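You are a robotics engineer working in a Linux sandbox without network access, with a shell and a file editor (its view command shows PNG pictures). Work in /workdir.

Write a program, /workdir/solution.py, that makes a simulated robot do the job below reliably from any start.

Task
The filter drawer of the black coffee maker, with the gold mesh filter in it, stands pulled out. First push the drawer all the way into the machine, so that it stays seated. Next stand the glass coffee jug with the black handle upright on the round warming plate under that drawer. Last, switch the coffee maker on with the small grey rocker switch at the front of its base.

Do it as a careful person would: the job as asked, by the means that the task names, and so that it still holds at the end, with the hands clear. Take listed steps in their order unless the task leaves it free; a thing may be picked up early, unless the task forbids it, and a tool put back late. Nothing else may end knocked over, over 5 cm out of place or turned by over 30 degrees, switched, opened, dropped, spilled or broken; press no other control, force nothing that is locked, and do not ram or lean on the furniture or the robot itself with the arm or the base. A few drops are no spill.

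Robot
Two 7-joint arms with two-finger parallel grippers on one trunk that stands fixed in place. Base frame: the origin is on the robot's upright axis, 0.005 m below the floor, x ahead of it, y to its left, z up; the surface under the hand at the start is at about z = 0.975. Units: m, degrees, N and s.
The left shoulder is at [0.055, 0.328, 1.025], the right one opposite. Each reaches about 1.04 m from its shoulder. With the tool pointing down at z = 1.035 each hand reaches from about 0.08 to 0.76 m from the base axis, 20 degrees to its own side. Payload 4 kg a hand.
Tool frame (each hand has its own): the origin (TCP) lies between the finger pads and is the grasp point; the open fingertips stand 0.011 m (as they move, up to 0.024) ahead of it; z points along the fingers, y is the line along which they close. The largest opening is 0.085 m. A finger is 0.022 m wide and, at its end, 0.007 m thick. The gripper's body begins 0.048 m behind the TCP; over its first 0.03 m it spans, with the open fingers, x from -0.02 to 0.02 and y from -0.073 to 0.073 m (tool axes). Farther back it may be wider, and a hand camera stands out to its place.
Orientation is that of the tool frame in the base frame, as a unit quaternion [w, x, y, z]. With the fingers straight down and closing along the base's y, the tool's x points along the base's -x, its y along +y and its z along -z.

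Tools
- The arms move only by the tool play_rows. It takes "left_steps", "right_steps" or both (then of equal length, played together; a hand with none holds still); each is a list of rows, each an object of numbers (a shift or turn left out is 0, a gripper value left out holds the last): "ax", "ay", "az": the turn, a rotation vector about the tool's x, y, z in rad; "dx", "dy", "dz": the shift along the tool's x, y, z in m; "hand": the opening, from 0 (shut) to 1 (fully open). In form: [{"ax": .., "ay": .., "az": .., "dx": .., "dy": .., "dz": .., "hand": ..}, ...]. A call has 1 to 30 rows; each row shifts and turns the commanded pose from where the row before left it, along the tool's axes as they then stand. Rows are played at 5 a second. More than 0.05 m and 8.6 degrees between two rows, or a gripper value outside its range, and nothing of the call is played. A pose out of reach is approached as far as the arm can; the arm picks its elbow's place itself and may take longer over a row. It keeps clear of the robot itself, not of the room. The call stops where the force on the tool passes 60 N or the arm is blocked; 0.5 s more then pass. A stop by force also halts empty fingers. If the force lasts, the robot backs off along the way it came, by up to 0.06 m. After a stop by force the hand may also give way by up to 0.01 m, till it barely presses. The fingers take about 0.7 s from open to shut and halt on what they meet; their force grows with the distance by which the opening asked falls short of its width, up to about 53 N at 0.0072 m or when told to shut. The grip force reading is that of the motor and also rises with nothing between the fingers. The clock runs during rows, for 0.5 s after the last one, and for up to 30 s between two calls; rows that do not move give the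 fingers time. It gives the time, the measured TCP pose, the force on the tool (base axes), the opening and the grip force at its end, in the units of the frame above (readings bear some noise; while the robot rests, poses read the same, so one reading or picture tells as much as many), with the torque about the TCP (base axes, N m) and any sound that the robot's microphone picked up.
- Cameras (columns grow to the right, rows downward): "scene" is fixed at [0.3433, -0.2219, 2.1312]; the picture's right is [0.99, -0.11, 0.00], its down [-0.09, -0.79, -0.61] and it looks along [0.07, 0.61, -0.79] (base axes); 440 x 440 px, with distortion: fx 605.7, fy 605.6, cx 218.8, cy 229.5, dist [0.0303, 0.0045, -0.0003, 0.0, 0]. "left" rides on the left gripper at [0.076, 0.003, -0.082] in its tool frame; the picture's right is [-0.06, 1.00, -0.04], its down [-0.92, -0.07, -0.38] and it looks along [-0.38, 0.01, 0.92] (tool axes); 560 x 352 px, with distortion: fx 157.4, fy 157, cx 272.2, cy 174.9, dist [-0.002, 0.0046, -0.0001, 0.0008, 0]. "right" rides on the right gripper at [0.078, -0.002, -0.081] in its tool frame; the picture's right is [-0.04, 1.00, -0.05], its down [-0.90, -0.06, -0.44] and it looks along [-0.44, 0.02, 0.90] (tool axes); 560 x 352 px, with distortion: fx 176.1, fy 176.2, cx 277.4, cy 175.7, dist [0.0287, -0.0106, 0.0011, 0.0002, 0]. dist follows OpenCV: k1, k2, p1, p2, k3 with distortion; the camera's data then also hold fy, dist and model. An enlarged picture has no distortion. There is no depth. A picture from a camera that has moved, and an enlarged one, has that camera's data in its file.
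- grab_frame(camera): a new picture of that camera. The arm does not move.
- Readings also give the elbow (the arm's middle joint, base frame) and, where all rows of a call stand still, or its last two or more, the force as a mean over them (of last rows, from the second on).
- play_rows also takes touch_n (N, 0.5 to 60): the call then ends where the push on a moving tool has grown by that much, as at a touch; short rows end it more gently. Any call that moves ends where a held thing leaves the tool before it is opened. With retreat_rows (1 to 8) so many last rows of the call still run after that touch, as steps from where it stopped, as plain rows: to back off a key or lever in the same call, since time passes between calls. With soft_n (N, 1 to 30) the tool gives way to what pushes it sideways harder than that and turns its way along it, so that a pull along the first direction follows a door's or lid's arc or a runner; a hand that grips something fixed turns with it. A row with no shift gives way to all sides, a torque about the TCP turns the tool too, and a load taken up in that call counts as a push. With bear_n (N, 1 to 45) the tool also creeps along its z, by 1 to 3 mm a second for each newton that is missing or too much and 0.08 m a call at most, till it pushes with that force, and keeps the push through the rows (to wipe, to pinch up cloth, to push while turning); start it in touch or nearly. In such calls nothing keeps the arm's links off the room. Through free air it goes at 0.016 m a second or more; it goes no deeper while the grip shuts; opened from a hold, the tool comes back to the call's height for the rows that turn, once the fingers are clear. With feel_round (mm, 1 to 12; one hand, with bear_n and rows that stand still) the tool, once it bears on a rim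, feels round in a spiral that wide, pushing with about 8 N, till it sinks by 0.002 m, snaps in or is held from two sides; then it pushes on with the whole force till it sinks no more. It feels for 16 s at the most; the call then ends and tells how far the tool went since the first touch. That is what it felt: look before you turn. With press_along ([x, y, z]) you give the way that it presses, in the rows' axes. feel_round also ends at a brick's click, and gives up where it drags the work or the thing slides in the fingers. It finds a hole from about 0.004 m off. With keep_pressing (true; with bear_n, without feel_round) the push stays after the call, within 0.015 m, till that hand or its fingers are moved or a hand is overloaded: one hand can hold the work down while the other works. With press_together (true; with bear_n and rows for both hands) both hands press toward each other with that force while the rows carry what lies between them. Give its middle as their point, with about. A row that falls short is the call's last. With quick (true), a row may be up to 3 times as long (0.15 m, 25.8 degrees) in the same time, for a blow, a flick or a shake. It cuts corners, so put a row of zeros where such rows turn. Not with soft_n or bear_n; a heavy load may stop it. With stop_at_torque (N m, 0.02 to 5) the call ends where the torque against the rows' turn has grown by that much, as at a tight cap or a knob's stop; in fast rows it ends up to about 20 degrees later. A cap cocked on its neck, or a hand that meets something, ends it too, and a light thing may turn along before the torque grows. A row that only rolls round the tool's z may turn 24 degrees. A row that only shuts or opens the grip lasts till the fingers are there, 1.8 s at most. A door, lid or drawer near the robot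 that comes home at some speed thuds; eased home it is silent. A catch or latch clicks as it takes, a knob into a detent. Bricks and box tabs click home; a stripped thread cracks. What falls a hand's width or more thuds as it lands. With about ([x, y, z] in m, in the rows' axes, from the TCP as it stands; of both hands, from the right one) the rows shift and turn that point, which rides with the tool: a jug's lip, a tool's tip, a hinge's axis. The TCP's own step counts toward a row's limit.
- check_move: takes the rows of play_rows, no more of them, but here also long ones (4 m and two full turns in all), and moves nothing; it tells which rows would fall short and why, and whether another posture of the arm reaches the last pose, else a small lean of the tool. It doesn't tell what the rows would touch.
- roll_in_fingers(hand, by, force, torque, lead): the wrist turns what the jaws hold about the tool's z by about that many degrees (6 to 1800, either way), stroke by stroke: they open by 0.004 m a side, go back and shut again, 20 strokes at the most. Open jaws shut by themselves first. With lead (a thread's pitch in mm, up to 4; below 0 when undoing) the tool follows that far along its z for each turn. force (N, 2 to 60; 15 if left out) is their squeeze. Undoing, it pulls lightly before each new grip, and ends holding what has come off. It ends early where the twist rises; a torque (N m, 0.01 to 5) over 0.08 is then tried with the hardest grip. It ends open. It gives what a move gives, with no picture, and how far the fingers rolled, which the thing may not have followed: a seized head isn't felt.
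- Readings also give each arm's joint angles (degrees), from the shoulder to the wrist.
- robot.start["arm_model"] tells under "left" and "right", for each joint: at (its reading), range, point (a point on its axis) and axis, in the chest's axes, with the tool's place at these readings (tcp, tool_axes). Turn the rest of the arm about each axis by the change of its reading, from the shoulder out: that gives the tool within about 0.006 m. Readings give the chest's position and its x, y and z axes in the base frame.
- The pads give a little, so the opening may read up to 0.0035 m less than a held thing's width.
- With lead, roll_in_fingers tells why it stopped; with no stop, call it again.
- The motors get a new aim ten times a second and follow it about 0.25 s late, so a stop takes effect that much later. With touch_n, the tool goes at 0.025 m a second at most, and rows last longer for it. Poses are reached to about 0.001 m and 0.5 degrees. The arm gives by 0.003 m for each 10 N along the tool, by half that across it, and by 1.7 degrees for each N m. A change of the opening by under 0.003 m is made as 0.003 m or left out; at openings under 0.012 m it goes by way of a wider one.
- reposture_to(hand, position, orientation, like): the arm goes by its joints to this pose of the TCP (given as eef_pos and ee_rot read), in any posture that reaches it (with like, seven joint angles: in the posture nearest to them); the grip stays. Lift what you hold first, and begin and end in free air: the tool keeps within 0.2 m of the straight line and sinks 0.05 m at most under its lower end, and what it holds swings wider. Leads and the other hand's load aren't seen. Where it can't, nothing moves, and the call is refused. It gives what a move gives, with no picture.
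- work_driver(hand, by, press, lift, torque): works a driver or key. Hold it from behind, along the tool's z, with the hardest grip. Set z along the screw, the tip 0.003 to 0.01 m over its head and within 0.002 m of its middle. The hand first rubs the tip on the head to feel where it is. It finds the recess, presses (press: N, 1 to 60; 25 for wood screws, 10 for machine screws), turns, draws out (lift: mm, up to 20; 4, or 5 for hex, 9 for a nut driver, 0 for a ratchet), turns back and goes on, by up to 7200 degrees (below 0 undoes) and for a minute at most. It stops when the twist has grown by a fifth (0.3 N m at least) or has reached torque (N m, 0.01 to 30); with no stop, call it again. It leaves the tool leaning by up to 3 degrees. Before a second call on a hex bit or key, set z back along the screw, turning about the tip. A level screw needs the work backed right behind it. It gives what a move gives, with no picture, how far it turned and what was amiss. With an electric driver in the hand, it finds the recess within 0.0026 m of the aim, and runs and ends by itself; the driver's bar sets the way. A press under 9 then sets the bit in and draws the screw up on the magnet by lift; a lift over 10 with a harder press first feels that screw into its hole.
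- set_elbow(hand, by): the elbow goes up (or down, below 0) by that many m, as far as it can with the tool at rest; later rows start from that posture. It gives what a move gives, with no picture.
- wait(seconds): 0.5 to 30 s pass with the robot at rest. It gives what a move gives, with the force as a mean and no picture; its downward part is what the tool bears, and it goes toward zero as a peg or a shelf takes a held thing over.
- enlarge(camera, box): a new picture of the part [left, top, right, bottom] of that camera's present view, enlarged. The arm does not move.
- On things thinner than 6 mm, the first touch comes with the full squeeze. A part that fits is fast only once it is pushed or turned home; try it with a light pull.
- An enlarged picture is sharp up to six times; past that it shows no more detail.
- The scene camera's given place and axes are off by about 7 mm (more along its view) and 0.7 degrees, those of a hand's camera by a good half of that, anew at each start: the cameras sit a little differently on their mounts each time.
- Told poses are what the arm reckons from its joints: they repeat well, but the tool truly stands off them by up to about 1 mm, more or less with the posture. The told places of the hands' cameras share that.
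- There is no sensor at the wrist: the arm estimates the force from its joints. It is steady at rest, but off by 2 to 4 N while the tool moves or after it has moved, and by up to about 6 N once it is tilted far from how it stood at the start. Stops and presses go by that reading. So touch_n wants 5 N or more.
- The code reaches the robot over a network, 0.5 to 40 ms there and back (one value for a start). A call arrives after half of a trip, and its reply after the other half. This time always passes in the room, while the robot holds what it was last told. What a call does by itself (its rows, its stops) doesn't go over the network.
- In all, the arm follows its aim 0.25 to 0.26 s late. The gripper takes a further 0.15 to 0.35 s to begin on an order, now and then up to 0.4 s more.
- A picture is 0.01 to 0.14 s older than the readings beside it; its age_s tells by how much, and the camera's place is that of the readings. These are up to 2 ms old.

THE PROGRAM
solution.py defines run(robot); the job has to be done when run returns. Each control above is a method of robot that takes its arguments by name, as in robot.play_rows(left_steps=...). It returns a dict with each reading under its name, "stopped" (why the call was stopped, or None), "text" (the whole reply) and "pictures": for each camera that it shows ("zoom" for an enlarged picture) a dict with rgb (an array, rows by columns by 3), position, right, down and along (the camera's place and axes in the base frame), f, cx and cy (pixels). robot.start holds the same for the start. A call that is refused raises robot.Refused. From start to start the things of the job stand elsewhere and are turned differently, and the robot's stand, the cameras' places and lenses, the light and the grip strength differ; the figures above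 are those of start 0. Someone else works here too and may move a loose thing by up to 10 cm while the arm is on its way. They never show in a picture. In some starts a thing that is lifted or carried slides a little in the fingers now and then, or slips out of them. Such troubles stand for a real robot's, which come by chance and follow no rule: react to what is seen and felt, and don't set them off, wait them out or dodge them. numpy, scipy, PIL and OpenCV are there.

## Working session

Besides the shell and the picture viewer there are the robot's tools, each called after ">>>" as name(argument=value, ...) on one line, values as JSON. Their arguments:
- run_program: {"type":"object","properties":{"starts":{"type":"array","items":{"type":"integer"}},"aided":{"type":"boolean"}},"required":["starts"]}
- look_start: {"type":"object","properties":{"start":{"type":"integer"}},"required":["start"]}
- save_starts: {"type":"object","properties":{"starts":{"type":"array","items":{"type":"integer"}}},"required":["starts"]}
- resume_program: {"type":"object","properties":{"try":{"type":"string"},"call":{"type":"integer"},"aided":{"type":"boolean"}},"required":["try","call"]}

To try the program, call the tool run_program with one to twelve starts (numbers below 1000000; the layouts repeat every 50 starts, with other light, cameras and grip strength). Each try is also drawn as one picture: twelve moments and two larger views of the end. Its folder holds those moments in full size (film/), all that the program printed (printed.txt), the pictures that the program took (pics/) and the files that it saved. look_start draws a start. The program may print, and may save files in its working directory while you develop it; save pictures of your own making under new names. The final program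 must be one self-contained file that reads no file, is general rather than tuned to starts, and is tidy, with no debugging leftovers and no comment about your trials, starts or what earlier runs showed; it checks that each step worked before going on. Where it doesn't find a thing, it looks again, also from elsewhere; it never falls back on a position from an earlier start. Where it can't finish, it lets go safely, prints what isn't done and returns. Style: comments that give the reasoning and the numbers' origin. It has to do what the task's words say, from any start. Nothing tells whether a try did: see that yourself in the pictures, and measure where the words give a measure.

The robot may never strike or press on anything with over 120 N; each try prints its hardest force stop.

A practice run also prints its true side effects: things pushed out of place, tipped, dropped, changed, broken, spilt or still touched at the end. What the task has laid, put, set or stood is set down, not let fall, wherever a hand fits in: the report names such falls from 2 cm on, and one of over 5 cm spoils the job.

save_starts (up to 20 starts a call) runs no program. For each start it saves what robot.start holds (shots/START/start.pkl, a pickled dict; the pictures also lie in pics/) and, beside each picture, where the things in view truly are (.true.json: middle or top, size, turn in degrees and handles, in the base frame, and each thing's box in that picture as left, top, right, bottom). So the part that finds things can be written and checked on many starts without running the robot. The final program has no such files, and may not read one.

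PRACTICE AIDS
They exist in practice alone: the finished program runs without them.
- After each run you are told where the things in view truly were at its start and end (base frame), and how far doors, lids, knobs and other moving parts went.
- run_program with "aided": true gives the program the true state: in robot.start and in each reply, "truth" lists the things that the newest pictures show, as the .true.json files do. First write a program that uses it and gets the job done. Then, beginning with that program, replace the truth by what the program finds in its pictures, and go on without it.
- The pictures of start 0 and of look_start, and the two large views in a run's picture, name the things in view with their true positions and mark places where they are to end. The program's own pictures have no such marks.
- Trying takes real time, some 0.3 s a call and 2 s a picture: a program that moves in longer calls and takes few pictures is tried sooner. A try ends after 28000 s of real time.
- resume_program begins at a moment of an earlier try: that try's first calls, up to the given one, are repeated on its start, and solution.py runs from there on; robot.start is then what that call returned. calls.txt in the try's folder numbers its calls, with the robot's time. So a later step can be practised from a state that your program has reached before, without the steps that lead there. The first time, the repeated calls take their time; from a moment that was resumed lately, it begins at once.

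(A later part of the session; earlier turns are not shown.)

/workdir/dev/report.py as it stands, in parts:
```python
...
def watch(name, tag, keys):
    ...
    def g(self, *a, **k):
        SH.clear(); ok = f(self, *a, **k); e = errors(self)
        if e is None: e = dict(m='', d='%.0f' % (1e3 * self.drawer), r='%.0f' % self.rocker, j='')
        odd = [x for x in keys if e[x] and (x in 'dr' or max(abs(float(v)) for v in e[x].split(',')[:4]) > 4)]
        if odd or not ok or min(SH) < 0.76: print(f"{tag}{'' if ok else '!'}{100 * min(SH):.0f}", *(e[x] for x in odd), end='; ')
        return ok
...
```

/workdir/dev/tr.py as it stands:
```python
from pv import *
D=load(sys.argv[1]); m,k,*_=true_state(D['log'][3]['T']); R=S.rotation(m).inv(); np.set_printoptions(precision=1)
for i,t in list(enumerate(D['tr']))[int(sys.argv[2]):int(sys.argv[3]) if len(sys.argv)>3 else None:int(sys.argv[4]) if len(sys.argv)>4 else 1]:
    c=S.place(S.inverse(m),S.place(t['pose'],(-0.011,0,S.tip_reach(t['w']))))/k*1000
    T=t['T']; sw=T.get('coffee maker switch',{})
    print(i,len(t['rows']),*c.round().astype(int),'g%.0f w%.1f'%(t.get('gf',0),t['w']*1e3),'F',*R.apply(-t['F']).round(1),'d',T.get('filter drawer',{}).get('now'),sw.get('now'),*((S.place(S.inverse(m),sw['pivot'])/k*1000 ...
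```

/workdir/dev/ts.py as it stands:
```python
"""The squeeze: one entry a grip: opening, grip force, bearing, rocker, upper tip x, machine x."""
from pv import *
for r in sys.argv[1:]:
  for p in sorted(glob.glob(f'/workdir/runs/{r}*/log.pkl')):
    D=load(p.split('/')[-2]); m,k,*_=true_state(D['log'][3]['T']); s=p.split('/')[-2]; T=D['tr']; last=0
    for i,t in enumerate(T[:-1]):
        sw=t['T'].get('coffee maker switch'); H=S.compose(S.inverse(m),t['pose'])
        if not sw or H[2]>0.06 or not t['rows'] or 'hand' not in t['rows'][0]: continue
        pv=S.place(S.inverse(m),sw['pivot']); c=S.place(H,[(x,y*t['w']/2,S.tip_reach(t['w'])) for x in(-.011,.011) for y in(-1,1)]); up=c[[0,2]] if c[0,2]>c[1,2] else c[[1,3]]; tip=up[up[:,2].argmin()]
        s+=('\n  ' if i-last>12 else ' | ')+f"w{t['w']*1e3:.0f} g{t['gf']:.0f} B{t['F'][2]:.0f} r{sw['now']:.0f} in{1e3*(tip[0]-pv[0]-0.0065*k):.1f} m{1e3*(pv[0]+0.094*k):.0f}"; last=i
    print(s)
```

>>> run_program(starts=[1,4,5,6,7,8,9,10], aided=true)

```text
start 1: the program crashed; ended at 235 s after 180 calls; force stops 0; side effects: none; picture: runs/031_start1/film.png
truly, at the start (base frame, m): filter drawer middle [0.569, 0.513, 1.075], slid to 0.0997 (shut 0.0, open 0.117); coffee carafe middle [0.456, 0.437, 0.915], turned -75.0 degrees; warming plate top [0.691, 0.522, 0.887], turned -86.0 degrees; coffee maker switch middle [0.606, 0.516, 0.867], turned to -12.0 degrees (shut -12.0, open 12.0); glass turntable plate middle [0.54, 0.025, 0.915], turned -86.0 degrees; glass turntable plate middle [0.539, 0.029, 0.905], turned -86.0 degrees; mesh coffee filter middle [0.588, 0.514, 1.089], turned -86.0 degrees; floral pot lid middle [0.51, 0.24, 0.949], turned -86.0 degrees; baking sheet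 middle [0.533, 0.115, 0.888], turned -84.0 degrees; baking sheet middle [0.533, 0.119, 0.877], turned -86.0 degrees; baking sheet middle [0.531, 0.124, 0.865], turned -88.0 degrees; drying mat middle [0.557, 0.1, 0.851], turned -86.0 degrees
truly, at the end (base frame, m): filter drawer middle [0.67, 0.521, 1.075], slid to 0.0 (shut 0.0, open 0.117); coffee carafe middle [0.674, 0.513, 0.952], turned -63.0 degrees; warming plate top [0.693, 0.522, 0.887], turned -87.0 degrees; coffee maker switch middle [0.608, 0.517, 0.867], turned to -12.0 degrees (shut -12.0, open 12.0); mesh coffee filter middle [0.69, 0.522, 1.089], turned -87.0 degrees; water tank middle [0.701, 0.414, 0.976], turned -87.0 degrees; coffee maker middle [0.725, 0.49, 1.009], turned -87.0 degrees; floral pot lid middle [0.51, 0.24, 0.949], turned -86.0 degrees; little wooden sign middle [0.752, 0.281, 0.94], turned -86.0 degrees; glass turntable plate middle [0.54, 0.025, 0.915], turned -86.0 degrees; vase of yellow flowers middle [0.826, 0.289, 0.985], turned -86.0 degrees; glass turntable plate middle [0.539, 0.029, 0.905], turned -86.0 degrees; baking sheet middle [0.533, 0.115, 0.888], turned -84.0 degrees; towel drawer middle [0.513, 0.35, 0.664], slid to 0.0 (shut 0.0, open 0.356); baking sheet middle [0.533, 0.119, 0.877], turned -86.0 degrees; baking sheet middle [0.531, 0.124, 0.865], turned -88.0 degrees
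truly, parts that move: filter drawer slides from 0 (shut) to 117 (open) mm: 99.7 at the start, -0 to 99.7 on the way, 0 at the end; coffee maker switch turns from -12 (shut) to 12 (open) degrees: -12 at the start, -12 to 12 on the way, -12 at the end; cup cupboard left door turns from 0 (shut) to 86 (open) degrees: 0 at the start, 0 to 0 on the way, 0 at the end; towel drawer slides from 0 (shut) to 356 (open) mm: 0 at the start, 0 to 0 on the way, 0 at the end
M89 -1,-3,5,0.8,k-10 112/113; M83 114/113; M88 1/0; - 
 turn 19 12mm p70 c3.5; J!51 58,-0; Trying again: the jug has been moved
J!48 58,-0; - 
 turn 19 12mm p70 c4.3; 
 place 203 12mm p45 c5.4; swing R90 -12/-12; 
 sq c0.5 w23 24 149 -90; R!57 -12/12; R!63 -12/12; Traceback (most recent call last):
  File "<frozen runpy>", line 203, in _run_module_as_main
  File "<frozen runpy>", line 88, in _run_code
  File "solution.py", line 1508, in run
    try: _run(Tap(robot))
         ~~~~^^^^^^^^^^^^
  File "solution.py", line 1461, in run
    job.achieve(*steps[0][1:])
    ~~~~~~~~~~~^^^^^^^^^^^^^^^
  File "solution.py", line 1439, in achieve
    if is_done():
       ~~~~~~~^^
  File "solution.py", line 1383, in machine_is_on
    self.inspect(lambda arm: scene.see_base(arm) and scene.see_rocker(arm), 'the switch', *(
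    ~~~~~~~~~~~~^^^^^^^^^^^^^^^^^^^^^^^^^^^^^^^^^^^^^^^^^^^^^^^^^^^^^^^^^^^^^^^^^^^^^^^^^^^^
        ((-0.09, -0.01, 0.04), 0.25, yaw, dip) for yaw, dip in ((20, 38), (38, 34), (5, 30))))
        ^^^^^^^^^^^^^^^^^^^^^^^^^^^^^^^^^^^^^^^^^^^^^^^^^^^^^^^^^^^^^^^^^^^^^^^^^^^^^^^^^^^^^^
  File "solution.py", line 1143, in inspect
    if see(self.arm):
       ~~~^^^^^^^^^^
  File "solution.py", line 1383, in <lambda>
    self.inspect(lambda arm: scene.see_base(arm) and scene.see_rocker(arm), 'the switch', *(
                                                     ~~~~~~~~~~~~~~~~^^^^^
  File "solution.py", line 1529, in g
    if odd or not ok or min(SH) < 0.76: print(f"{tag}{'' if ok else '!'}{100 * min(SH):.0f}", *(e[x] for x in odd), end='; ')
                                                                               ~~~^^^^
ValueError: min() iterable argument is empty

start 4: the program ran to its end; ended at 258 s after 192 calls; force stops 0; side effects: none; picture: runs/031_start4/film.png
truly, at the start (base frame, m): filter drawer middle [0.589, 0.392, 1.248], slid to 0.1211 (shut 0.0, open 0.135); coffee carafe middle [0.382, 0.347, 1.063], turned 58.0 degrees; warming plate top [0.735, 0.379, 1.031], turned -95.0 degrees; coffee maker switch middle [0.638, 0.388, 1.009], turned to -12.0 degrees (shut -12.0, open 12.0); glass turntable plate middle [0.472, -0.158, 1.062], turned -95.0 degrees; glass turntable plate middle [0.472, -0.154, 1.051], turned -95.0 degrees; floral pot lid middle [0.477, 0.09, 1.098], turned -95.0 degrees; mesh coffee filter middle [0.611, 0.39, 1.263], turned -95.0 degrees; stemless wine glass middle [0.655, -0.337, 1.051], turned -93.0 degrees; plastic bowl lid middle [0.639, -0.468, 1.131], turned 85.0 degrees; baking sheet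 middle [0.481, -0.055, 1.031], turned -94.0 degrees; drying mat middle [0.506, -0.075, 0.99], turned -95.0 degrees; baking sheet middle [0.481, -0.05, 1.018], turned -95.0 degrees; baking sheet middle [0.481, -0.046, 1.005], turned -97.0 degrees; dish rack middle [0.607, -0.586, 1.067], turned -95.0 degrees; water tank middle [0.726, 0.254, 1.133], turned -95.0 degrees
truly, at the end (base frame, m): filter drawer middle [0.713, 0.384, 1.248], slid to 0.0 (shut 0.0, open 0.135); coffee carafe middle [0.716, 0.373, 1.107], turned -66.0 degrees; coffee maker switch middle [0.642, 0.392, 1.01], turned to 12.0 degrees (shut -12.0, open 12.0); glass turntable plate middle [0.472, -0.158, 1.062], turned -95.0 degrees; glass turntable plate middle [0.472, -0.154, 1.051], turned -95.0 degrees; stemless wine glass middle [0.655, -0.337, 1.051], turned -93.0 degrees; plastic bowl lid middle [0.639, -0.468, 1.131], turned 85.0 degrees; floral pot lid middle [0.477, 0.09, 1.098], turned -95.0 degrees; baking sheet middle [0.481, -0.055, 1.031], turned -94.0 degrees; drying mat middle [0.506, -0.075, 0.99], turned -95.0 degrees; baking sheet middle [0.481, -0.05, 1.018], turned -95.0 degrees; baking sheet middle [0.481, -0.046, 1.005], turned -97.0 degrees; mesh coffee filter middle [0.736, 0.382, 1.263], turned -96.0 degrees; dish rack middle [0.607, -0.586, 1.067], turned -95.0 degrees; water tank middle [0.728, 0.257, 1.133], turned -96.0 degrees; wooden drain board middle [0.613, -0.584, 0.993], turned -95.0 degrees
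truly, parts that move: filter drawer slides from 0 (shut) to 135 (open) mm: 121.1 at the start, -0 to 121.1 on the way, 0 at the end; coffee maker switch turns from -12 (shut) to 12 (open) degrees: -12 at the start, -12 to 12 on the way, 12 at the end
M89 118/119; M87 118/119; M88 -1/0; - 
 turn -124 14mm p90 c2.8; J!23 72,-0; Trying again: the jug has been moved
J!24 72,-0; FJ70; - 
 turn -124 14mm p90 c4.7; 
 place 210 14mm p30 c3.1; swing R88 -11/-12; 
 sq c0.2 w24 24 143 -70; R83 13/12; M88 -2/0;

start 5: the program crashed; ended at 283 s after 223 calls; force stops 0; side effects: coffee maker is still touched; coffee switch is still touched; picture: runs/031_start5/film.png
truly, at the start (base frame, m): filter drawer middle [0.494, 0.504, 1.124], slid to 0.1163 (shut 0.0, open 0.121); coffee carafe middle [0.297, 0.492, 0.959], turned -145.0 degrees; warming plate top [0.632, 0.519, 0.93], turned -84.0 degrees; coffee maker switch middle [0.546, 0.51, 0.91], turned to -12.0 degrees (shut -12.0, open 12.0); round storage lid middle [0.666, -0.428, 0.975], turned -83.0 degrees; plastic bowl lid middle [0.696, -0.247, 1.019], turned 96.0 degrees; dish rack middle [0.688, -0.353, 0.961], turned -84.0 degrees; dishwasher latch middle [0.339, -0.227, 0.782], slid to 0.0 (shut 0.0, open 0.053); mesh coffee filter middle [0.514, 0.506, 1.138], turned -84.0 degrees; floral pot lid middle [0.456, 0.22, 0.991], turned -84.0 degrees; wooden drain board middle [0.693, -0.351, 0.896], turned -84.0 degrees; glass turntable plate middle [0.495, 0.002, 0.958], turned -84.0 degrees; glass turntable plate middle [0.495, 0.005, 0.948], turned -84.0 degrees; stemless wine glass middle [0.687, -0.149, 0.948], turned -83.0 degrees; tub lid middle [0.755, -0.394, 0.983], turned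 -84.0 degrees; dishwasher program dial middle [0.33, -0.433, 0.715], turned to 0.0 degrees (shut 0.0, open 180.0)
truly, at the end (base frame, m): filter drawer middle [0.612, 0.519, 1.124], slid to 0.0 (shut 0.0, open 0.121); coffee carafe middle [0.617, 0.513, 0.998], turned -62.0 degrees; warming plate top [0.635, 0.521, 0.93], turned -85.0 degrees; coffee maker switch middle [0.548, 0.513, 0.911], turned to 7.0 degrees (shut -12.0, open 12.0); water tank middle [0.647, 0.409, 1.022], turned -85.0 degrees; coffee maker middle [0.669, 0.489, 1.056], turned -85.0 degrees; mesh coffee filter middle [0.632, 0.521, 1.138], turned -85.0 degrees; little wooden sign middle [0.704, 0.272, 0.98], turned -84.0 degrees; floral pot lid middle [0.456, 0.22, 0.991], turned -84.0 degrees; towel drawer middle [0.456, 0.335, 0.7], slid to 0.0 (shut 0.0, open 0.368); coffee maker cord middle [0.833, 0.354, 0.927]; round storage lid middle [0.666, -0.428, 0.975], turned -83.0 degrees; vase of yellow flowers middle [0.78, 0.284, 1.024], turned -84.0 degrees; plastic bowl lid middle [0.696, -0.247, 1.019], turned 96.0 degrees; dish rack middle [0.688, -0.353, 0.961], turned -84.0 degrees; dishwasher latch middle [0.339, -0.227, 0.782], slid to 0.0 (shut 0.0, open 0.053)
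truly, parts that move: filter drawer slides from 0 (shut) to 121 (open) mm: 116.3 at the start, -0 to 116.3 on the way, 0 at the end; coffee maker switch turns from -12 (shut) to 12 (open) degrees: -12 at the start, -12 to 7 on the way, 7 at the end; dishwasher latch slides from 0 (shut) to 53 (open) mm: 0 at the start, 0 to 0 on the way, 0 at the end; dishwasher program dial turns from 0 (shut) to 180 (open) degrees: 0 at the start, 0 to 0 on the way, 0 at the end; cup cupboard left door turns from 0 (shut) to 86 (open) degrees: 0 at the start, 0 to 0 on the way, 0 at the end; towel drawer slides from 0 (shut) to 368 (open) mm: 0 at the start, 0 to 0 on the way, 0 at the end
swing M86 127/127; M89 126/127; M86 -0/-0; FJ!0 564,-125; - 
 turn 75 6mm p90 c8.8; - 
 turn 16 13mm p90 c1.6; 
 place 203 13mm p45 c4.9; swing 
 place 203 13mm p45 c3.3; R88 -12/-12; 
 sq c0.0 w24 8 149 -90; R80 -12/-10; R75 12/7; R87 8/7; 
 sq c0.0 w24 8 149 -90; Traceback (most recent call last):
  File "<frozen runpy>", line 203, in _run_module_as_main
  File "<frozen runpy>", line 88, in _run_code
  File "solution.py", line 1508, in run
    try: _run(Tap(robot))
         ~~~~^^^^^^^^^^^^
  File "solution.py", line 1461, in run
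    job.achieve(*steps[0][1:])
    ~~~~~~~~~~~^^^^^^^^^^^^^^^
  File "solution.py", line 1442, in achieve
    attempt()
    ~~~~~~~^^
  File "solution.py", line 1426, in squeeze_rocker
    strokes -= bool(pressing and scene.see_rocker(arm, 0.001) and scene.rocker > ROCKER_ON)
                                 ~~~~~~~~~~~~~~~~^^^^^^^^^^^^
  File "solution.py", line 1529, in g
    if odd or not ok or min(SH) < 0.76: print(f"{tag}{'' if ok else '!'}{100 * min(SH):.0f}", *(e[x] for x in odd), end='; ')
                                                                               ~~~^^^^
ValueError: min() iterable argument is empty

start 6: the program crashed; ended at 210 s after 170 calls; force stops 0; side effects: none; picture: runs/031_start6/film.png
truly, at the start (base frame, m): filter drawer middle [0.588, 0.469, 1.082], slid to 0.1073 (shut 0.0, open 0.117); coffee carafe middle [0.401, 0.474, 0.923], turned -47.0 degrees; warming plate top [0.718, 0.48, 0.895], turned -85.0 degrees; coffee maker switch middle [0.634, 0.473, 0.876], turned to -12.0 degrees (shut -12.0, open 12.0); mesh coffee filter middle [0.608, 0.471, 1.095], turned -85.0 degrees; glass turntable plate middle [0.575, -0.015, 0.921], turned -85.0 degrees; glass turntable plate middle [0.575, -0.012, 0.911], turned -85.0 degrees; floral pot lid middle [0.542, 0.197, 0.954], turned -85.0 degrees; baking sheet middle [0.567, 0.074, 0.894], turned -84.0 degrees; baking sheet middle [0.567, 0.077, 0.883], turned -85.0 degrees; baking sheet middle [0.567, 0.081, 0.872], turned -87.0 degrees; drying mat middle [0.591, 0.059, 0.86], turned -85.0 degrees; water tank middle [0.729, 0.373, 0.983], turned -85.0 degrees
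truly, at the end (base frame, m): filter drawer middle [0.697, 0.48, 1.082], slid to 0.0 (shut 0.0, open 0.117); coffee carafe middle [0.699, 0.474, 0.96], turned -62.0 degrees; coffee maker switch middle [0.636, 0.476, 0.876], turned to -12.0 degrees (shut -12.0, open 12.0); mesh coffee filter middle [0.717, 0.482, 1.095], turned -86.0 degrees; water tank middle [0.729, 0.374, 0.983], turned -86.0 degrees; coffee maker middle [0.752, 0.451, 1.016], turned -86.0 degrees; floral pot lid middle [0.542, 0.197, 0.954], turned -85.0 degrees; little wooden sign middle [0.782, 0.241, 0.948], turned -85.0 degrees; vase of yellow flowers middle [0.855, 0.251, 0.99], turned -85.0 degrees; glass turntable plate middle [0.575, -0.015, 0.921], turned -85.0 degrees; glass turntable plate middle [0.575, -0.012, 0.911], turned -85.0 degrees; towel drawer middle [0.544, 0.307, 0.673], slid to 0.0 (shut 0.0, open 0.354); baking sheet middle [0.567, 0.074, 0.894], turned -84.0 degrees; baking sheet middle [0.567, 0.077, 0.883], turned -85.0 degrees; baking sheet middle [0.567, 0.081, 0.872], turned -87.0 degrees; coffee maker cord middle [0.908, 0.317, 0.891]
truly, parts that move: filter drawer slides from 0 (shut) to 117 (open) mm: 107.3 at the start, -0 to 107.3 on the way, 0 at the end; coffee maker switch turns from -12 (shut) to 12 (open) degrees: -12 at the start, -12 to -12 on the way, -12 at the end; cup cupboard left door turns from 0 (shut) to 86 (open) degrees: 0 at the start, 0 to 0 on the way, 0 at the end; towel drawer slides from 0 (shut) to 354 (open) mm: 0 at the start, 0 to 0 on the way, 0 at the end
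M89 121/122; M89 121/122; M90 -1/0; FJ73 4,9; 
 place 203 12mm p45 c4.9; swing J!86; Trying again: the jug has been moved
J89 5,-2; - 
 turn -6 12mm p90 c2.4; H69; J!67; 
 place 203 12mm p39 c2.3; J!36 56,-1; Trying again: the jug has been moved
J!35 56,-1; - 
 turn 0 12mm p90 c2.0; H70; H!66; 
 place 203 12mm p39 c2.3; H74; STOP stopped in row 4 (left hand): the force on the tool changed ; J!54; Traceback (most recent call last):
  File "<frozen runpy>", line 203, in _run_module_as_main
  File "<frozen runpy>", line 88, in _run_code
  File "solution.py", line 1508, in run
    try: _run(Tap(robot))
         ~~~~^^^^^^^^^^^^
  File "solution.py", line 1461, in run
    job.achieve(*steps[0][1:])
    ~~~~~~~~~~~^^^^^^^^^^^^^^^
  File "solution.py", line 1439, in achieve
    if is_done():
       ~~~~~~~^^
  File "solution.py", line 1383, in machine_is_on
    self.inspect(lambda arm: scene.see_base(arm) and scene.see_rocker(arm), 'the switch', *(
    ~~~~~~~~~~~~^^^^^^^^^^^^^^^^^^^^^^^^^^^^^^^^^^^^^^^^^^^^^^^^^^^^^^^^^^^^^^^^^^^^^^^^^^^^
        ((-0.09, -0.01, 0.04), 0.25, yaw, dip) for yaw, dip in ((20, 38), (38, 34), (5, 30))))
        ^^^^^^^^^^^^^^^^^^^^^^^^^^^^^^^^^^^^^^^^^^^^^^^^^^^^^^^^^^^^^^^^^^^^^^^^^^^^^^^^^^^^^^
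  File "solution.py", line 1143, in inspect
    if see(self.arm):
       ~~~^^^^^^^^^^
  File "solution.py", line 1383, in <lambda>
    self.inspect(lambda arm: scene.see_base(arm) and scene.see_rocker(arm), 'the switch', *(
                                                     ~~~~~~~~~~~~~~~~^^^^^
  File "solution.py", line 1529, in g
    if odd or not ok or min(SH) < 0.76: print(f"{tag}{'' if ok else '!'}{100 * min(SH):.0f}", *(e[x] for x in odd), end='; ')
                                                                               ~~~^^^^
ValueError: min() iterable argument is empty

start 7: the program crashed; ended at 269 s after 208 calls; force stops 0; side effects: none; picture: runs/031_start7/film.png
truly, at the start (base frame, m): filter drawer middle [0.657, 0.434, 1.082], slid to 0.1069 (shut 0.0, open 0.117); coffee carafe middle [0.516, 0.439, 0.922], turned -32.0 degrees; warming plate top [0.786, 0.424, 0.893], turned -94.0 degrees; coffee maker switch middle [0.702, 0.431, 0.874], turned to -12.0 degrees (shut -12.0, open 12.0); glass turntable plate middle [0.562, -0.045, 0.918], turned -94.0 degrees; glass turntable plate middle [0.562, -0.041, 0.909], turned -94.0 degrees; floral pot lid middle [0.564, 0.17, 0.95], turned -95.0 degrees; baking sheet middle [0.569, 0.046, 0.892], turned -93.0 degrees; baking sheet middle [0.569, 0.047, 0.88], turned -94.0 degrees; baking sheet middle [0.569, 0.052, 0.87], turned -96.0 degrees; drying mat middle [0.591, 0.027, 0.858], turned -94.0 degrees
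truly, at the end (base frame, m): filter drawer middle [0.769, 0.429, 1.082], slid to 0.0 (shut 0.0, open 0.117); coffee carafe middle [0.771, 0.421, 0.959], turned -72.0 degrees; warming plate top [0.791, 0.427, 0.893], turned -96.0 degrees; coffee maker switch middle [0.707, 0.436, 0.874], turned to -12.0 degrees (shut -12.0, open 12.0); mesh coffee filter middle [0.788, 0.427, 1.095], turned -96.0 degrees; water tank middle [0.781, 0.318, 0.982], turned -96.0 degrees; coffee maker middle [0.818, 0.39, 1.015], turned -96.0 degrees; floral pot lid middle [0.564, 0.17, 0.95], turned -95.0 degrees; little wooden sign middle [0.81, 0.177, 0.945], turned -94.0 degrees; vase of yellow flowers middle [0.885, 0.174, 0.987], turned -94.0 degrees; glass turntable plate middle [0.562, -0.045, 0.918], turned -94.0 degrees; glass turntable plate middle [0.562, -0.041, 0.909], turned -94.0 degrees; towel drawer middle [0.585, 0.281, 0.67], slid to 0.0 (shut 0.0, open 0.357); baking sheet middle [0.569, 0.046, 0.892], turned -93.0 degrees; baking sheet middle [0.569, 0.052, 0.87], turned -96.0 degrees; baking sheet middle [0.569, 0.047, 0.88], turned -94.0 degrees
truly, parts that move: filter drawer slides from 0 (shut) to 117 (open) mm: 106.9 at the start, -0 to 106.9 on the way, 0 at the end; coffee maker switch turns from -12 (shut) to 12 (open) degrees: -12 at the start, -12 to 12 on the way, -12 at the end; towel drawer slides from 0 (shut) to 357 (open) mm: 0 at the start, 0 to 0 on the way, 0 at the end
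M90 121/120; M90 120/120; M83 -1/-0; - 
 turn -34 12mm p90 c2.6; J!22 64,1; Trying again: the jug has been moved
J!26 64,1; - 
 turn -33 12mm p90 c3.5; H90 5,-0; STOP stopped in row 4 (left hand): the force on the tool changed ; 
 place 203 12mm p45 c3.4; R88 -13/-12; 
 sq c0.1 w23 16 149 -90; R78 3/12; R74 2/12; R88 -13/-12; 
 sq c0.1 w23 16 149 -90; Traceback (most recent call last):
  File "<frozen runpy>", line 203, in _run_module_as_main
  File "<frozen runpy>", line 88, in _run_code
  File "solution.py", line 1508, in run
    try: _run(Tap(robot))
         ~~~~^^^^^^^^^^^^
  File "solution.py", line 1461, in run
    job.achieve(*steps[0][1:])
    ~~~~~~~~~~~^^^^^^^^^^^^^^^
  File "solution.py", line 1439, in achieve
    if is_done():
       ~~~~~~~^^
  File "solution.py", line 1383, in machine_is_on
    self.inspect(lambda arm: scene.see_base(arm) and scene.see_rocker(arm), 'the switch', *(
    ~~~~~~~~~~~~^^^^^^^^^^^^^^^^^^^^^^^^^^^^^^^^^^^^^^^^^^^^^^^^^^^^^^^^^^^^^^^^^^^^^^^^^^^^
        ((-0.09, -0.01, 0.04), 0.25, yaw, dip) for yaw, dip in ((20, 38), (38, 34), (5, 30))))
        ^^^^^^^^^^^^^^^^^^^^^^^^^^^^^^^^^^^^^^^^^^^^^^^^^^^^^^^^^^^^^^^^^^^^^^^^^^^^^^^^^^^^^^
  File "solution.py", line 1143, in inspect
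    if see(self.arm):
       ~~~^^^^^^^^^^
  File "solution.py", line 1383, in <lambda>
    self.inspect(lambda arm: scene.see_base(arm) and scene.see_rocker(arm), 'the switch', *(
                                                     ~~~~~~~~~~~~~~~~^^^^^
  File "solution.py", line 1529, in g
    if odd or not ok or min(SH) < 0.76: print(f"{tag}{'' if ok else '!'}{100 * min(SH):.0f}", *(e[x] for x in odd), end='; ')
                                                                               ~~~^^^^
ValueError: min() iterable argument is empty

start 8: the program ran to its end; ended at 224 s after 181 calls; force stops 0; side effects: none; picture: runs/031_start8/film.png
truly, at the start (base frame, m): filter drawer middle [0.56, 0.442, 1.245], slid to 0.1246 (shut 0.0, open 0.134); coffee carafe middle [0.487, 0.41, 1.062], turned -116.0 degrees; coffee maker switch middle [0.614, 0.443, 1.008], turned to -12.0 degrees (shut -12.0, open 12.0); floral pot lid middle [0.487, 0.135, 1.095], turned -89.0 degrees; mesh coffee filter middle [0.583, 0.443, 1.26], turned -89.0 degrees; glass turntable plate middle [0.507, -0.11, 1.059], turned -89.0 degrees; glass turntable plate middle [0.506, -0.106, 1.048], turned -89.0 degrees; stemless wine glass middle [0.689, -0.283, 1.05], turned -89.0 degrees; plastic bowl lid middle [0.701, -0.402, 1.13], turned 91.0 degrees; water tank middle [0.715, 0.32, 1.132], turned -89.0 degrees; dish rack middle [0.681, -0.521, 1.066], turned -89.0 degrees; baking sheet middle [0.505, -0.007, 1.029], turned -88.0 degrees; round storage lid middle [0.648, -0.582, 1.08], turned -90.0 degrees; drying mat middle [0.53, -0.027, 0.99], turned -89.0 degrees; baking sheet middle [0.505, -0.003, 1.016], turned -89.0 degrees; baking sheet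 middle [0.505, 0.001, 1.004], turned -91.0 degrees
truly, at the end (base frame, m): filter drawer middle [0.69, 0.448, 1.245], slid to 0.0 (shut 0.0, open 0.134); coffee carafe middle [0.692, 0.45, 1.105], turned -90.0 degrees; coffee maker switch middle [0.619, 0.449, 1.009], turned to 12.0 degrees (shut -12.0, open 12.0); glass turntable plate middle [0.507, -0.11, 1.059], turned -89.0 degrees; glass turntable plate middle [0.506, -0.106, 1.048], turned -89.0 degrees; stemless wine glass middle [0.689, -0.283, 1.05], turned -89.0 degrees; floral pot lid middle [0.487, 0.135, 1.095], turned -89.0 degrees; plastic bowl lid middle [0.701, -0.402, 1.13], turned 91.0 degrees; dish rack middle [0.681, -0.521, 1.066], turned -89.0 degrees; baking sheet middle [0.505, -0.007, 1.029], turned -88.0 degrees; round storage lid middle [0.648, -0.582, 1.08], turned -90.0 degrees; drying mat middle [0.53, -0.027, 0.99], turned -89.0 degrees; baking sheet middle [0.505, -0.003, 1.016], turned -89.0 degrees; water tank middle [0.716, 0.323, 1.132], turned -91.0 degrees; baking sheet middle [0.505, 0.001, 1.004], turned -91.0 degrees; wooden drain board middle [0.687, -0.519, 0.992], turned -89.0 degrees
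truly, parts that move: filter drawer slides from 0 (shut) to 134 (open) mm: 124.6 at the start, -0 to 124.6 on the way, 0 at the end; coffee maker switch turns from -12 (shut) to 12 (open) degrees: -12 at the start, -12 to 12 on the way, 12 at the end
M77 120/124; M79 120/123; B!57; M84 -1/0; - 
 turn 41 14mm p90 c1.8; J!46 65,-0; Trying again: the jug has been moved
J!36 81,-0; - 
 turn 41 14mm p90 c1.8; J75; H74; H74; 
 place 180 14mm p39 c1.4; 
 place 180 14mm p39 c1.2; R91 -13/-12; 
 sq c0.5 w42 16 131 -50; R88 14/12; M90 -1/0;

start 9: the program ran to its end; ended at 214 s after 165 calls; force stops 0; side effects: none; picture: runs/031_start9/film.png
truly, at the start (base frame, m): filter drawer middle [0.542, 0.501, 1.217], slid to 0.1193 (shut 0.0, open 0.131); coffee carafe middle [0.347, 0.483, 1.038], turned 9.0 degrees; warming plate top [0.687, 0.511, 1.006], turned -86.0 degrees; floral pot lid middle [0.483, 0.196, 1.07], turned -86.0 degrees; mesh coffee filter middle [0.564, 0.502, 1.232], turned -86.0 degrees; dishwasher latch middle [0.335, -0.283, 0.846], slid to 0.0 (shut 0.0, open 0.058); water tank middle [0.697, 0.389, 1.106], turned -86.0 degrees; baking sheet middle [0.509, 0.058, 1.006], turned -85.0 degrees; baking sheet middle [0.508, 0.062, 0.993], turned -86.0 degrees; baking sheet middle [0.508, 0.066, 0.981], turned -88.0 degrees; glass turntable plate middle [0.515, -0.043, 1.035], turned -86.0 degrees; glass turntable plate middle [0.515, -0.039, 1.025], turned -86.0 degrees; plastic bowl lid middle [0.721, -0.317, 1.104], turned 94.0 degrees; round storage lid middle [0.678, -0.508, 1.056], turned -86.0 degrees; dish rack middle [0.708, -0.435, 1.042], turned -86.0 degrees; drying mat middle [0.534, 0.04, 0.967], turned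 -86.0 degrees
truly, at the end (base frame, m): filter drawer middle [0.669, 0.512, 1.217], slid to 0.0003 (shut 0.0, open 0.131); coffee carafe middle [0.672, 0.5, 1.08], turned -58.0 degrees; warming plate top [0.694, 0.512, 1.006], turned -89.0 degrees; coffee maker switch middle [0.6, 0.51, 0.986], turned to 12.0 degrees (shut -12.0, open 12.0); dishwasher latch middle [0.335, -0.283, 0.846], slid to 0.0 (shut 0.0, open 0.058); floral pot lid middle [0.483, 0.196, 1.07], turned -86.0 degrees; glass turntable plate middle [0.515, -0.043, 1.035], turned -86.0 degrees; mesh coffee filter middle [0.691, 0.512, 1.232], turned -89.0 degrees; glass turntable plate middle [0.515, -0.039, 1.025], turned -86.0 degrees; plastic bowl lid middle [0.721, -0.317, 1.104], turned 94.0 degrees; round storage lid middle [0.678, -0.508, 1.056], turned -86.0 degrees; dish rack middle [0.708, -0.435, 1.042], turned -86.0 degrees; stemless wine glass middle [0.703, -0.195, 1.026], turned -86.0 degrees; water tank middle [0.699, 0.391, 1.106], turned -89.0 degrees; wooden drain board middle [0.713, -0.432, 0.97], turned -86.0 degrees; dishwasher program dial middle [0.317, -0.505, 0.774], turned to 0.0 degrees (shut 0.0, open 180.0)
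truly, parts that move: filter drawer slides from 0 (shut) to 131 (open) mm: 119.3 at the start, -0 to 119.3 on the way, 0.3 at the end; dishwasher latch slides from 0 (shut) to 58 (open) mm: 0 at the start, 0 to 0 on the way, 0 at the end; dishwasher program dial turns from 0 (shut) to 180 (open) degrees: 0 at the start, 0 to 0 on the way, 0 at the end; coffee maker switch turns from -12 (shut) to 12 (open) degrees: -12 at the start, -12 to 12 on the way, 12 at the end; towel drawer slides from 0 (shut) to 398 (open) mm: 0 at the start, 0 to 0 on the way, 0 at the end
M86 5,1,1,0.1,k-2 122/120; M87 120/120; M91 -0/0; - 
 turn -66 14mm p90 c2.2; 
 place 210 14mm p30 c2.6; R87 -12/-12; 
 sq c0.0 w26 0 149 -90; R87 13/12; M90 -0/0;

start 10: the program crashed; ended at 197 s after 172 calls; force stops 0; side effects: none; picture: runs/031_start10/film.png
truly, at the start (base frame, m): filter drawer middle [0.568, 0.418, 1.088], slid to 0.1025 (shut 0.0, open 0.117); coffee carafe middle [0.54, 0.417, 0.928], turned -12.0 degrees; warming plate top [0.693, 0.421, 0.899], turned -89.0 degrees; coffee maker switch middle [0.609, 0.419, 0.88], turned to -12.0 degrees (shut -12.0, open 12.0); glass turntable plate middle [0.52, -0.067, 0.925], turned -89.0 degrees; floral pot lid middle [0.5, 0.147, 0.956], turned -88.0 degrees; glass turntable plate middle [0.52, -0.063, 0.915], turned -89.0 degrees; mesh coffee filter middle [0.588, 0.418, 1.102], turned -89.0 degrees; baking sheet middle [0.518, 0.023, 0.898], turned -87.0 degrees; baking sheet middle [0.518, 0.027, 0.887], turned -89.0 degrees; baking sheet middle [0.517, 0.03, 0.876], turned -91.0 degrees; drying mat middle [0.54, 0.006, 0.864], turned -89.0 degrees
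truly, at the end (base frame, m): filter drawer middle [0.671, 0.421, 1.088], slid to 0.0 (shut 0.0, open 0.117); coffee carafe middle [0.679, 0.413, 0.965], turned -66.0 degrees; coffee maker switch middle [0.61, 0.42, 0.88], turned to -11.6 degrees (shut -12.0, open 12.0); mesh coffee filter middle [0.691, 0.421, 1.102], turned -89.0 degrees; water tank middle [0.698, 0.313, 0.989], turned -89.0 degrees; coffee maker middle [0.725, 0.388, 1.021], turned -89.0 degrees; floral pot lid middle [0.5, 0.147, 0.956], turned -88.0 degrees; little wooden sign middle [0.743, 0.177, 0.956], turned -89.0 degrees; glass turntable plate middle [0.52, -0.067, 0.925], turned -89.0 degrees; glass turntable plate middle [0.52, -0.063, 0.915], turned -89.0 degrees; vase of yellow flowers middle [0.817, 0.182, 0.987], turned -89.0 degrees; baking sheet middle [0.518, 0.023, 0.898], turned -87.0 degrees; baking sheet middle [0.518, 0.027, 0.887], turned -89.0 degrees; baking sheet middle [0.517, 0.03, 0.876], turned -91.0 degrees; towel drawer middle [0.508, 0.258, 0.677], slid to 0.0 (shut 0.0, open 0.357); drying mat middle [0.54, 0.006, 0.864], turned -89.0 degrees
truly, parts that move: filter drawer slides from 0 (shut) to 117 (open) mm: 102.5 at the start, 0 to 102.5 on the way, 0 at the end; coffee maker switch turns from -12 (shut) to 12 (open) degrees: -12 at the start, -12 to -11.6 on the way, -11.6 at the end; cup cupboard left door turns from 0 (shut) to 86 (open) degrees: 0 at the start, 0 to 0 on the way, 0 at the end; towel drawer slides from 0 (shut) to 357 (open) mm: 0 at the start, 0 to 0 on the way, 0 at the end
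M76 6,-3,1,0.1,k-5 118/115; M78 5,-2,2,-0.5,k-6 119/115; B70; B!62; M76 -2/0; FJ81 5,0; - 
 turn -47 6mm p65 c9.3; swing H!46 9,-8; H!53 9,-8; - 
 turn -9 12mm p90 c1.8; J75; H!64; H!60; J72; 
 place 203 12mm p45 c3.1; 
 place 203 12mm p45 c3.9; swing Traceback (most recent call last):
  File "<frozen runpy>", line 203, in _run_module_as_main
  File "<frozen runpy>", line 88, in _run_code
  File "solution.py", line 1508, in run
    try: _run(Tap(robot))
         ~~~~^^^^^^^^^^^^
  File "solution.py", line 1461, in run
    job.achieve(*steps[0][1:])
    ~~~~~~~~~~~^^^^^^^^^^^^^^^
  File "solution.py", line 1439, in achieve
    if is_done():
       ~~~~~~~^^
  File "solution.py", line 1383, in machine_is_on
    self.inspect(lambda arm: scene.see_base(arm) and scene.see_rocker(arm), 'the switch', *(
    ~~~~~~~~~~~~^^^^^^^^^^^^^^^^^^^^^^^^^^^^^^^^^^^^^^^^^^^^^^^^^^^^^^^^^^^^^^^^^^^^^^^^^^^^
        ((-0.09, -0.01, 0.04), 0.25, yaw, dip) for yaw, dip in ((20, 38), (38, 34), (5, 30))))
        ^^^^^^^^^^^^^^^^^^^^^^^^^^^^^^^^^^^^^^^^^^^^^^^^^^^^^^^^^^^^^^^^^^^^^^^^^^^^^^^^^^^^^^
  File "solution.py", line 1143, in inspect
    if see(self.arm):
       ~~~^^^^^^^^^^
  File "solution.py", line 1383, in <lambda>
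    self.inspect(lambda arm: scene.see_base(arm) and scene.see_rocker(arm), 'the switch', *(
                                                     ~~~~~~~~~~~~~~~~^^^^^
  File "solution.py", line 1529, in g
    if odd or not ok or min(SH) < 0.76: print(f"{tag}{'' if ok else '!'}{100 * min(SH):.0f}", *(e[x] for x in odd), end='; ')
                                                                               ~~~^^^^
ValueError: min() iterable argument is empty
```

```bash
cd /workdir/dev && sed -i 's/ok = f(self, \*a, \*\*k); e/ok = f(self, *a, **k); SH.append(1); e/' report.py && python3 ts.py 031_start1/../031_start1 031_start7 031_start5 031_start9 2>&1 | cut -c1-300; python3 tr.py 031_start1 0 | tail -22 | cut -d' ' -f1-11,14-
```

```text
031_start1
  w29 g2 B12 r-12 in-4.8 m1 | w26 g2 B14 r-12 in-4.8 m1 | w23 g3 B14 r-12 in3.7 m1 | w20 g3 B14 r-1 in4.2 m1 | w17 g6 B15 r12 in-4.8 m1 | w17 g17 B15 r12 in4.4 m1 | w15 g25 B18 r12 in3.1 m1 | w7 g0 B4 r12 in-8.4 m2 | w31 g0 B4 r-12 in2.9 m2
031_start10
031_start7
  w29 g2 B14 r-12 in0.0 m5 | w26 g3 B15 r-12 in-0.1 m5 | w23 g3 B15 r-12 in-0.0 m5 | w18 g5 B15 r12 in-0.1 m5 | w18 g16 B14 r12 in5.2 m5 | w17 g26 B18 r12 in-0.7 m5 | w10 g0 B3 r10 in-3.2 m5 | w31 g0 B3 r-12 in7.3 m5
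  w29 g2 B14 r-12 in-0.2 m5 | w26 g3 B14 r-12 in-0.2 m5 | w23 g2 B14 r-12 in-0.1 m5 | w20 g3 B14 r-0 in0.0 m5 | w15 g2 B2 r12 in-2.6 m6 | w10 g0 B1 r10 in-1.4 m6 | w31 g0 B4 r-12 in8.8 m6
031_start5
  w30 g3 B13 r-12 in7.5 m2 | w27 g3 B14 r-12 in7.3 m2 | w24 g6 B14 r-11 in6.3 m3 | w24 g24 B13 r-10 in6.4 m3 | w19 g15 B20 r6 in4.8 m3 | w32 g0 B-2 r7 in11.4 m3
  w30 g3 B14 r7 in6.0 m3 | w27 g2 B12 r7 in5.9 m3 | w23 g2 B14 r7 in5.9 m3 | w20 g3 B12 r7 in3.2 m3 | w20 g21 B13 r7 in3.3 m3
031_start9
  w32 g3 B11 r-12 in7.2 m3 | w28 g3 B10 r-12 in7.4 m3 | w26 g5 B13 r-10 in7.4 m3 | w21 g3 B-0 r12 in6.7 m3 | w15 g2 B0 r12 in2.3 m7 | w34 g0 B0 r12 in9.2 m8
106 1 -104 28 33 g2 w28.9 F 5.7 -1.5 -12.4 -12.0 -93 1 22 
107 1 -104 27 33 g2 w29.3 F 5.5 -2.1 -13.6 -12.0 -93 1 22 
108 3 -103 28 33 g2 w25.7 F 3.8 -1.9 -14.1 -12.0 -93 1 22 
109 1 -103 28 34 g2 w25.7 F 5.5 -1.2 -13.5 -12.0 -93 1 22 
110 3 -102 29 34 g3 w22.6 F 3.6 -1.4 -13.7 -12.0 -93 1 22 
111 1 -101 29 35 g2 w22.6 F 5.8 -0.9 -13.8 -12.0 -93 1 22 
112 3 -100 30 35 g3 w19.5 F 3.8 -0.8 -14.5 -1.0 -93 1 22 
113 1 -100 30 36 g2 w19.5 F 6.1 0.3 -14.0 -0.8 -93 1 22 
114 3 -99 30 36 g6 w16.8 F 3.6 -0.9 -14.8 12.0 -93 1 22 
115 1 -99 30 36 g7 w16.8 F 4.4 0.4 -13.8 12.0 -93 1 22 
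116 3 -99 30 37 g17 w16.8 F 5.8 0.2 -14.7 12.0 -93 1 22 
117 1 -99 30 36 g18 w15.6 F 5.4 -0.2 -16.0 12.0 -93 1 22 
118 1 -99 30 36 g17 w15.6 F 5.8 -0.4 -17.5 12.0 -93 1 22 
119 3 -99 30 37 g25 w15.2 F 6.3 -0.3 -17.7 12.0 -93 1 22 
120 1 -99 30 37 g22 w14.4 F 5.8 -0.8 -17.7 12.0 -93 1 22 
121 1 -99 30 37 g22 w14.4 F 8.2 0.3 -21.5 12.0 -93 1 22 
122 3 -97 31 39 g0 w7.0 F -0.4 -0.9 -4.2 11.7 -91 1 22 
123 1 -94 32 40 g0 w7.0 F -1.5 -0.6 -0.9 11.7 -91 1 22 
124 3 -95 32 41 g0 w31.2 F -0.8 -1.6 -4.2 -12.0 -91 1 22 
125 2 -130 16 97 g0 w31.2 F -1.1 -1.8 -2.0 -12.0 -91 1 22 
126 13 -159 -34 174 g0 w31.2 F -1.5 -1.3 -1.9 -12.0 -91 1 22 
127 3 -167 -37 185 g0 w85.0 F -0.5 -1.0 -2.5 -12.0 -91 1 22 
```

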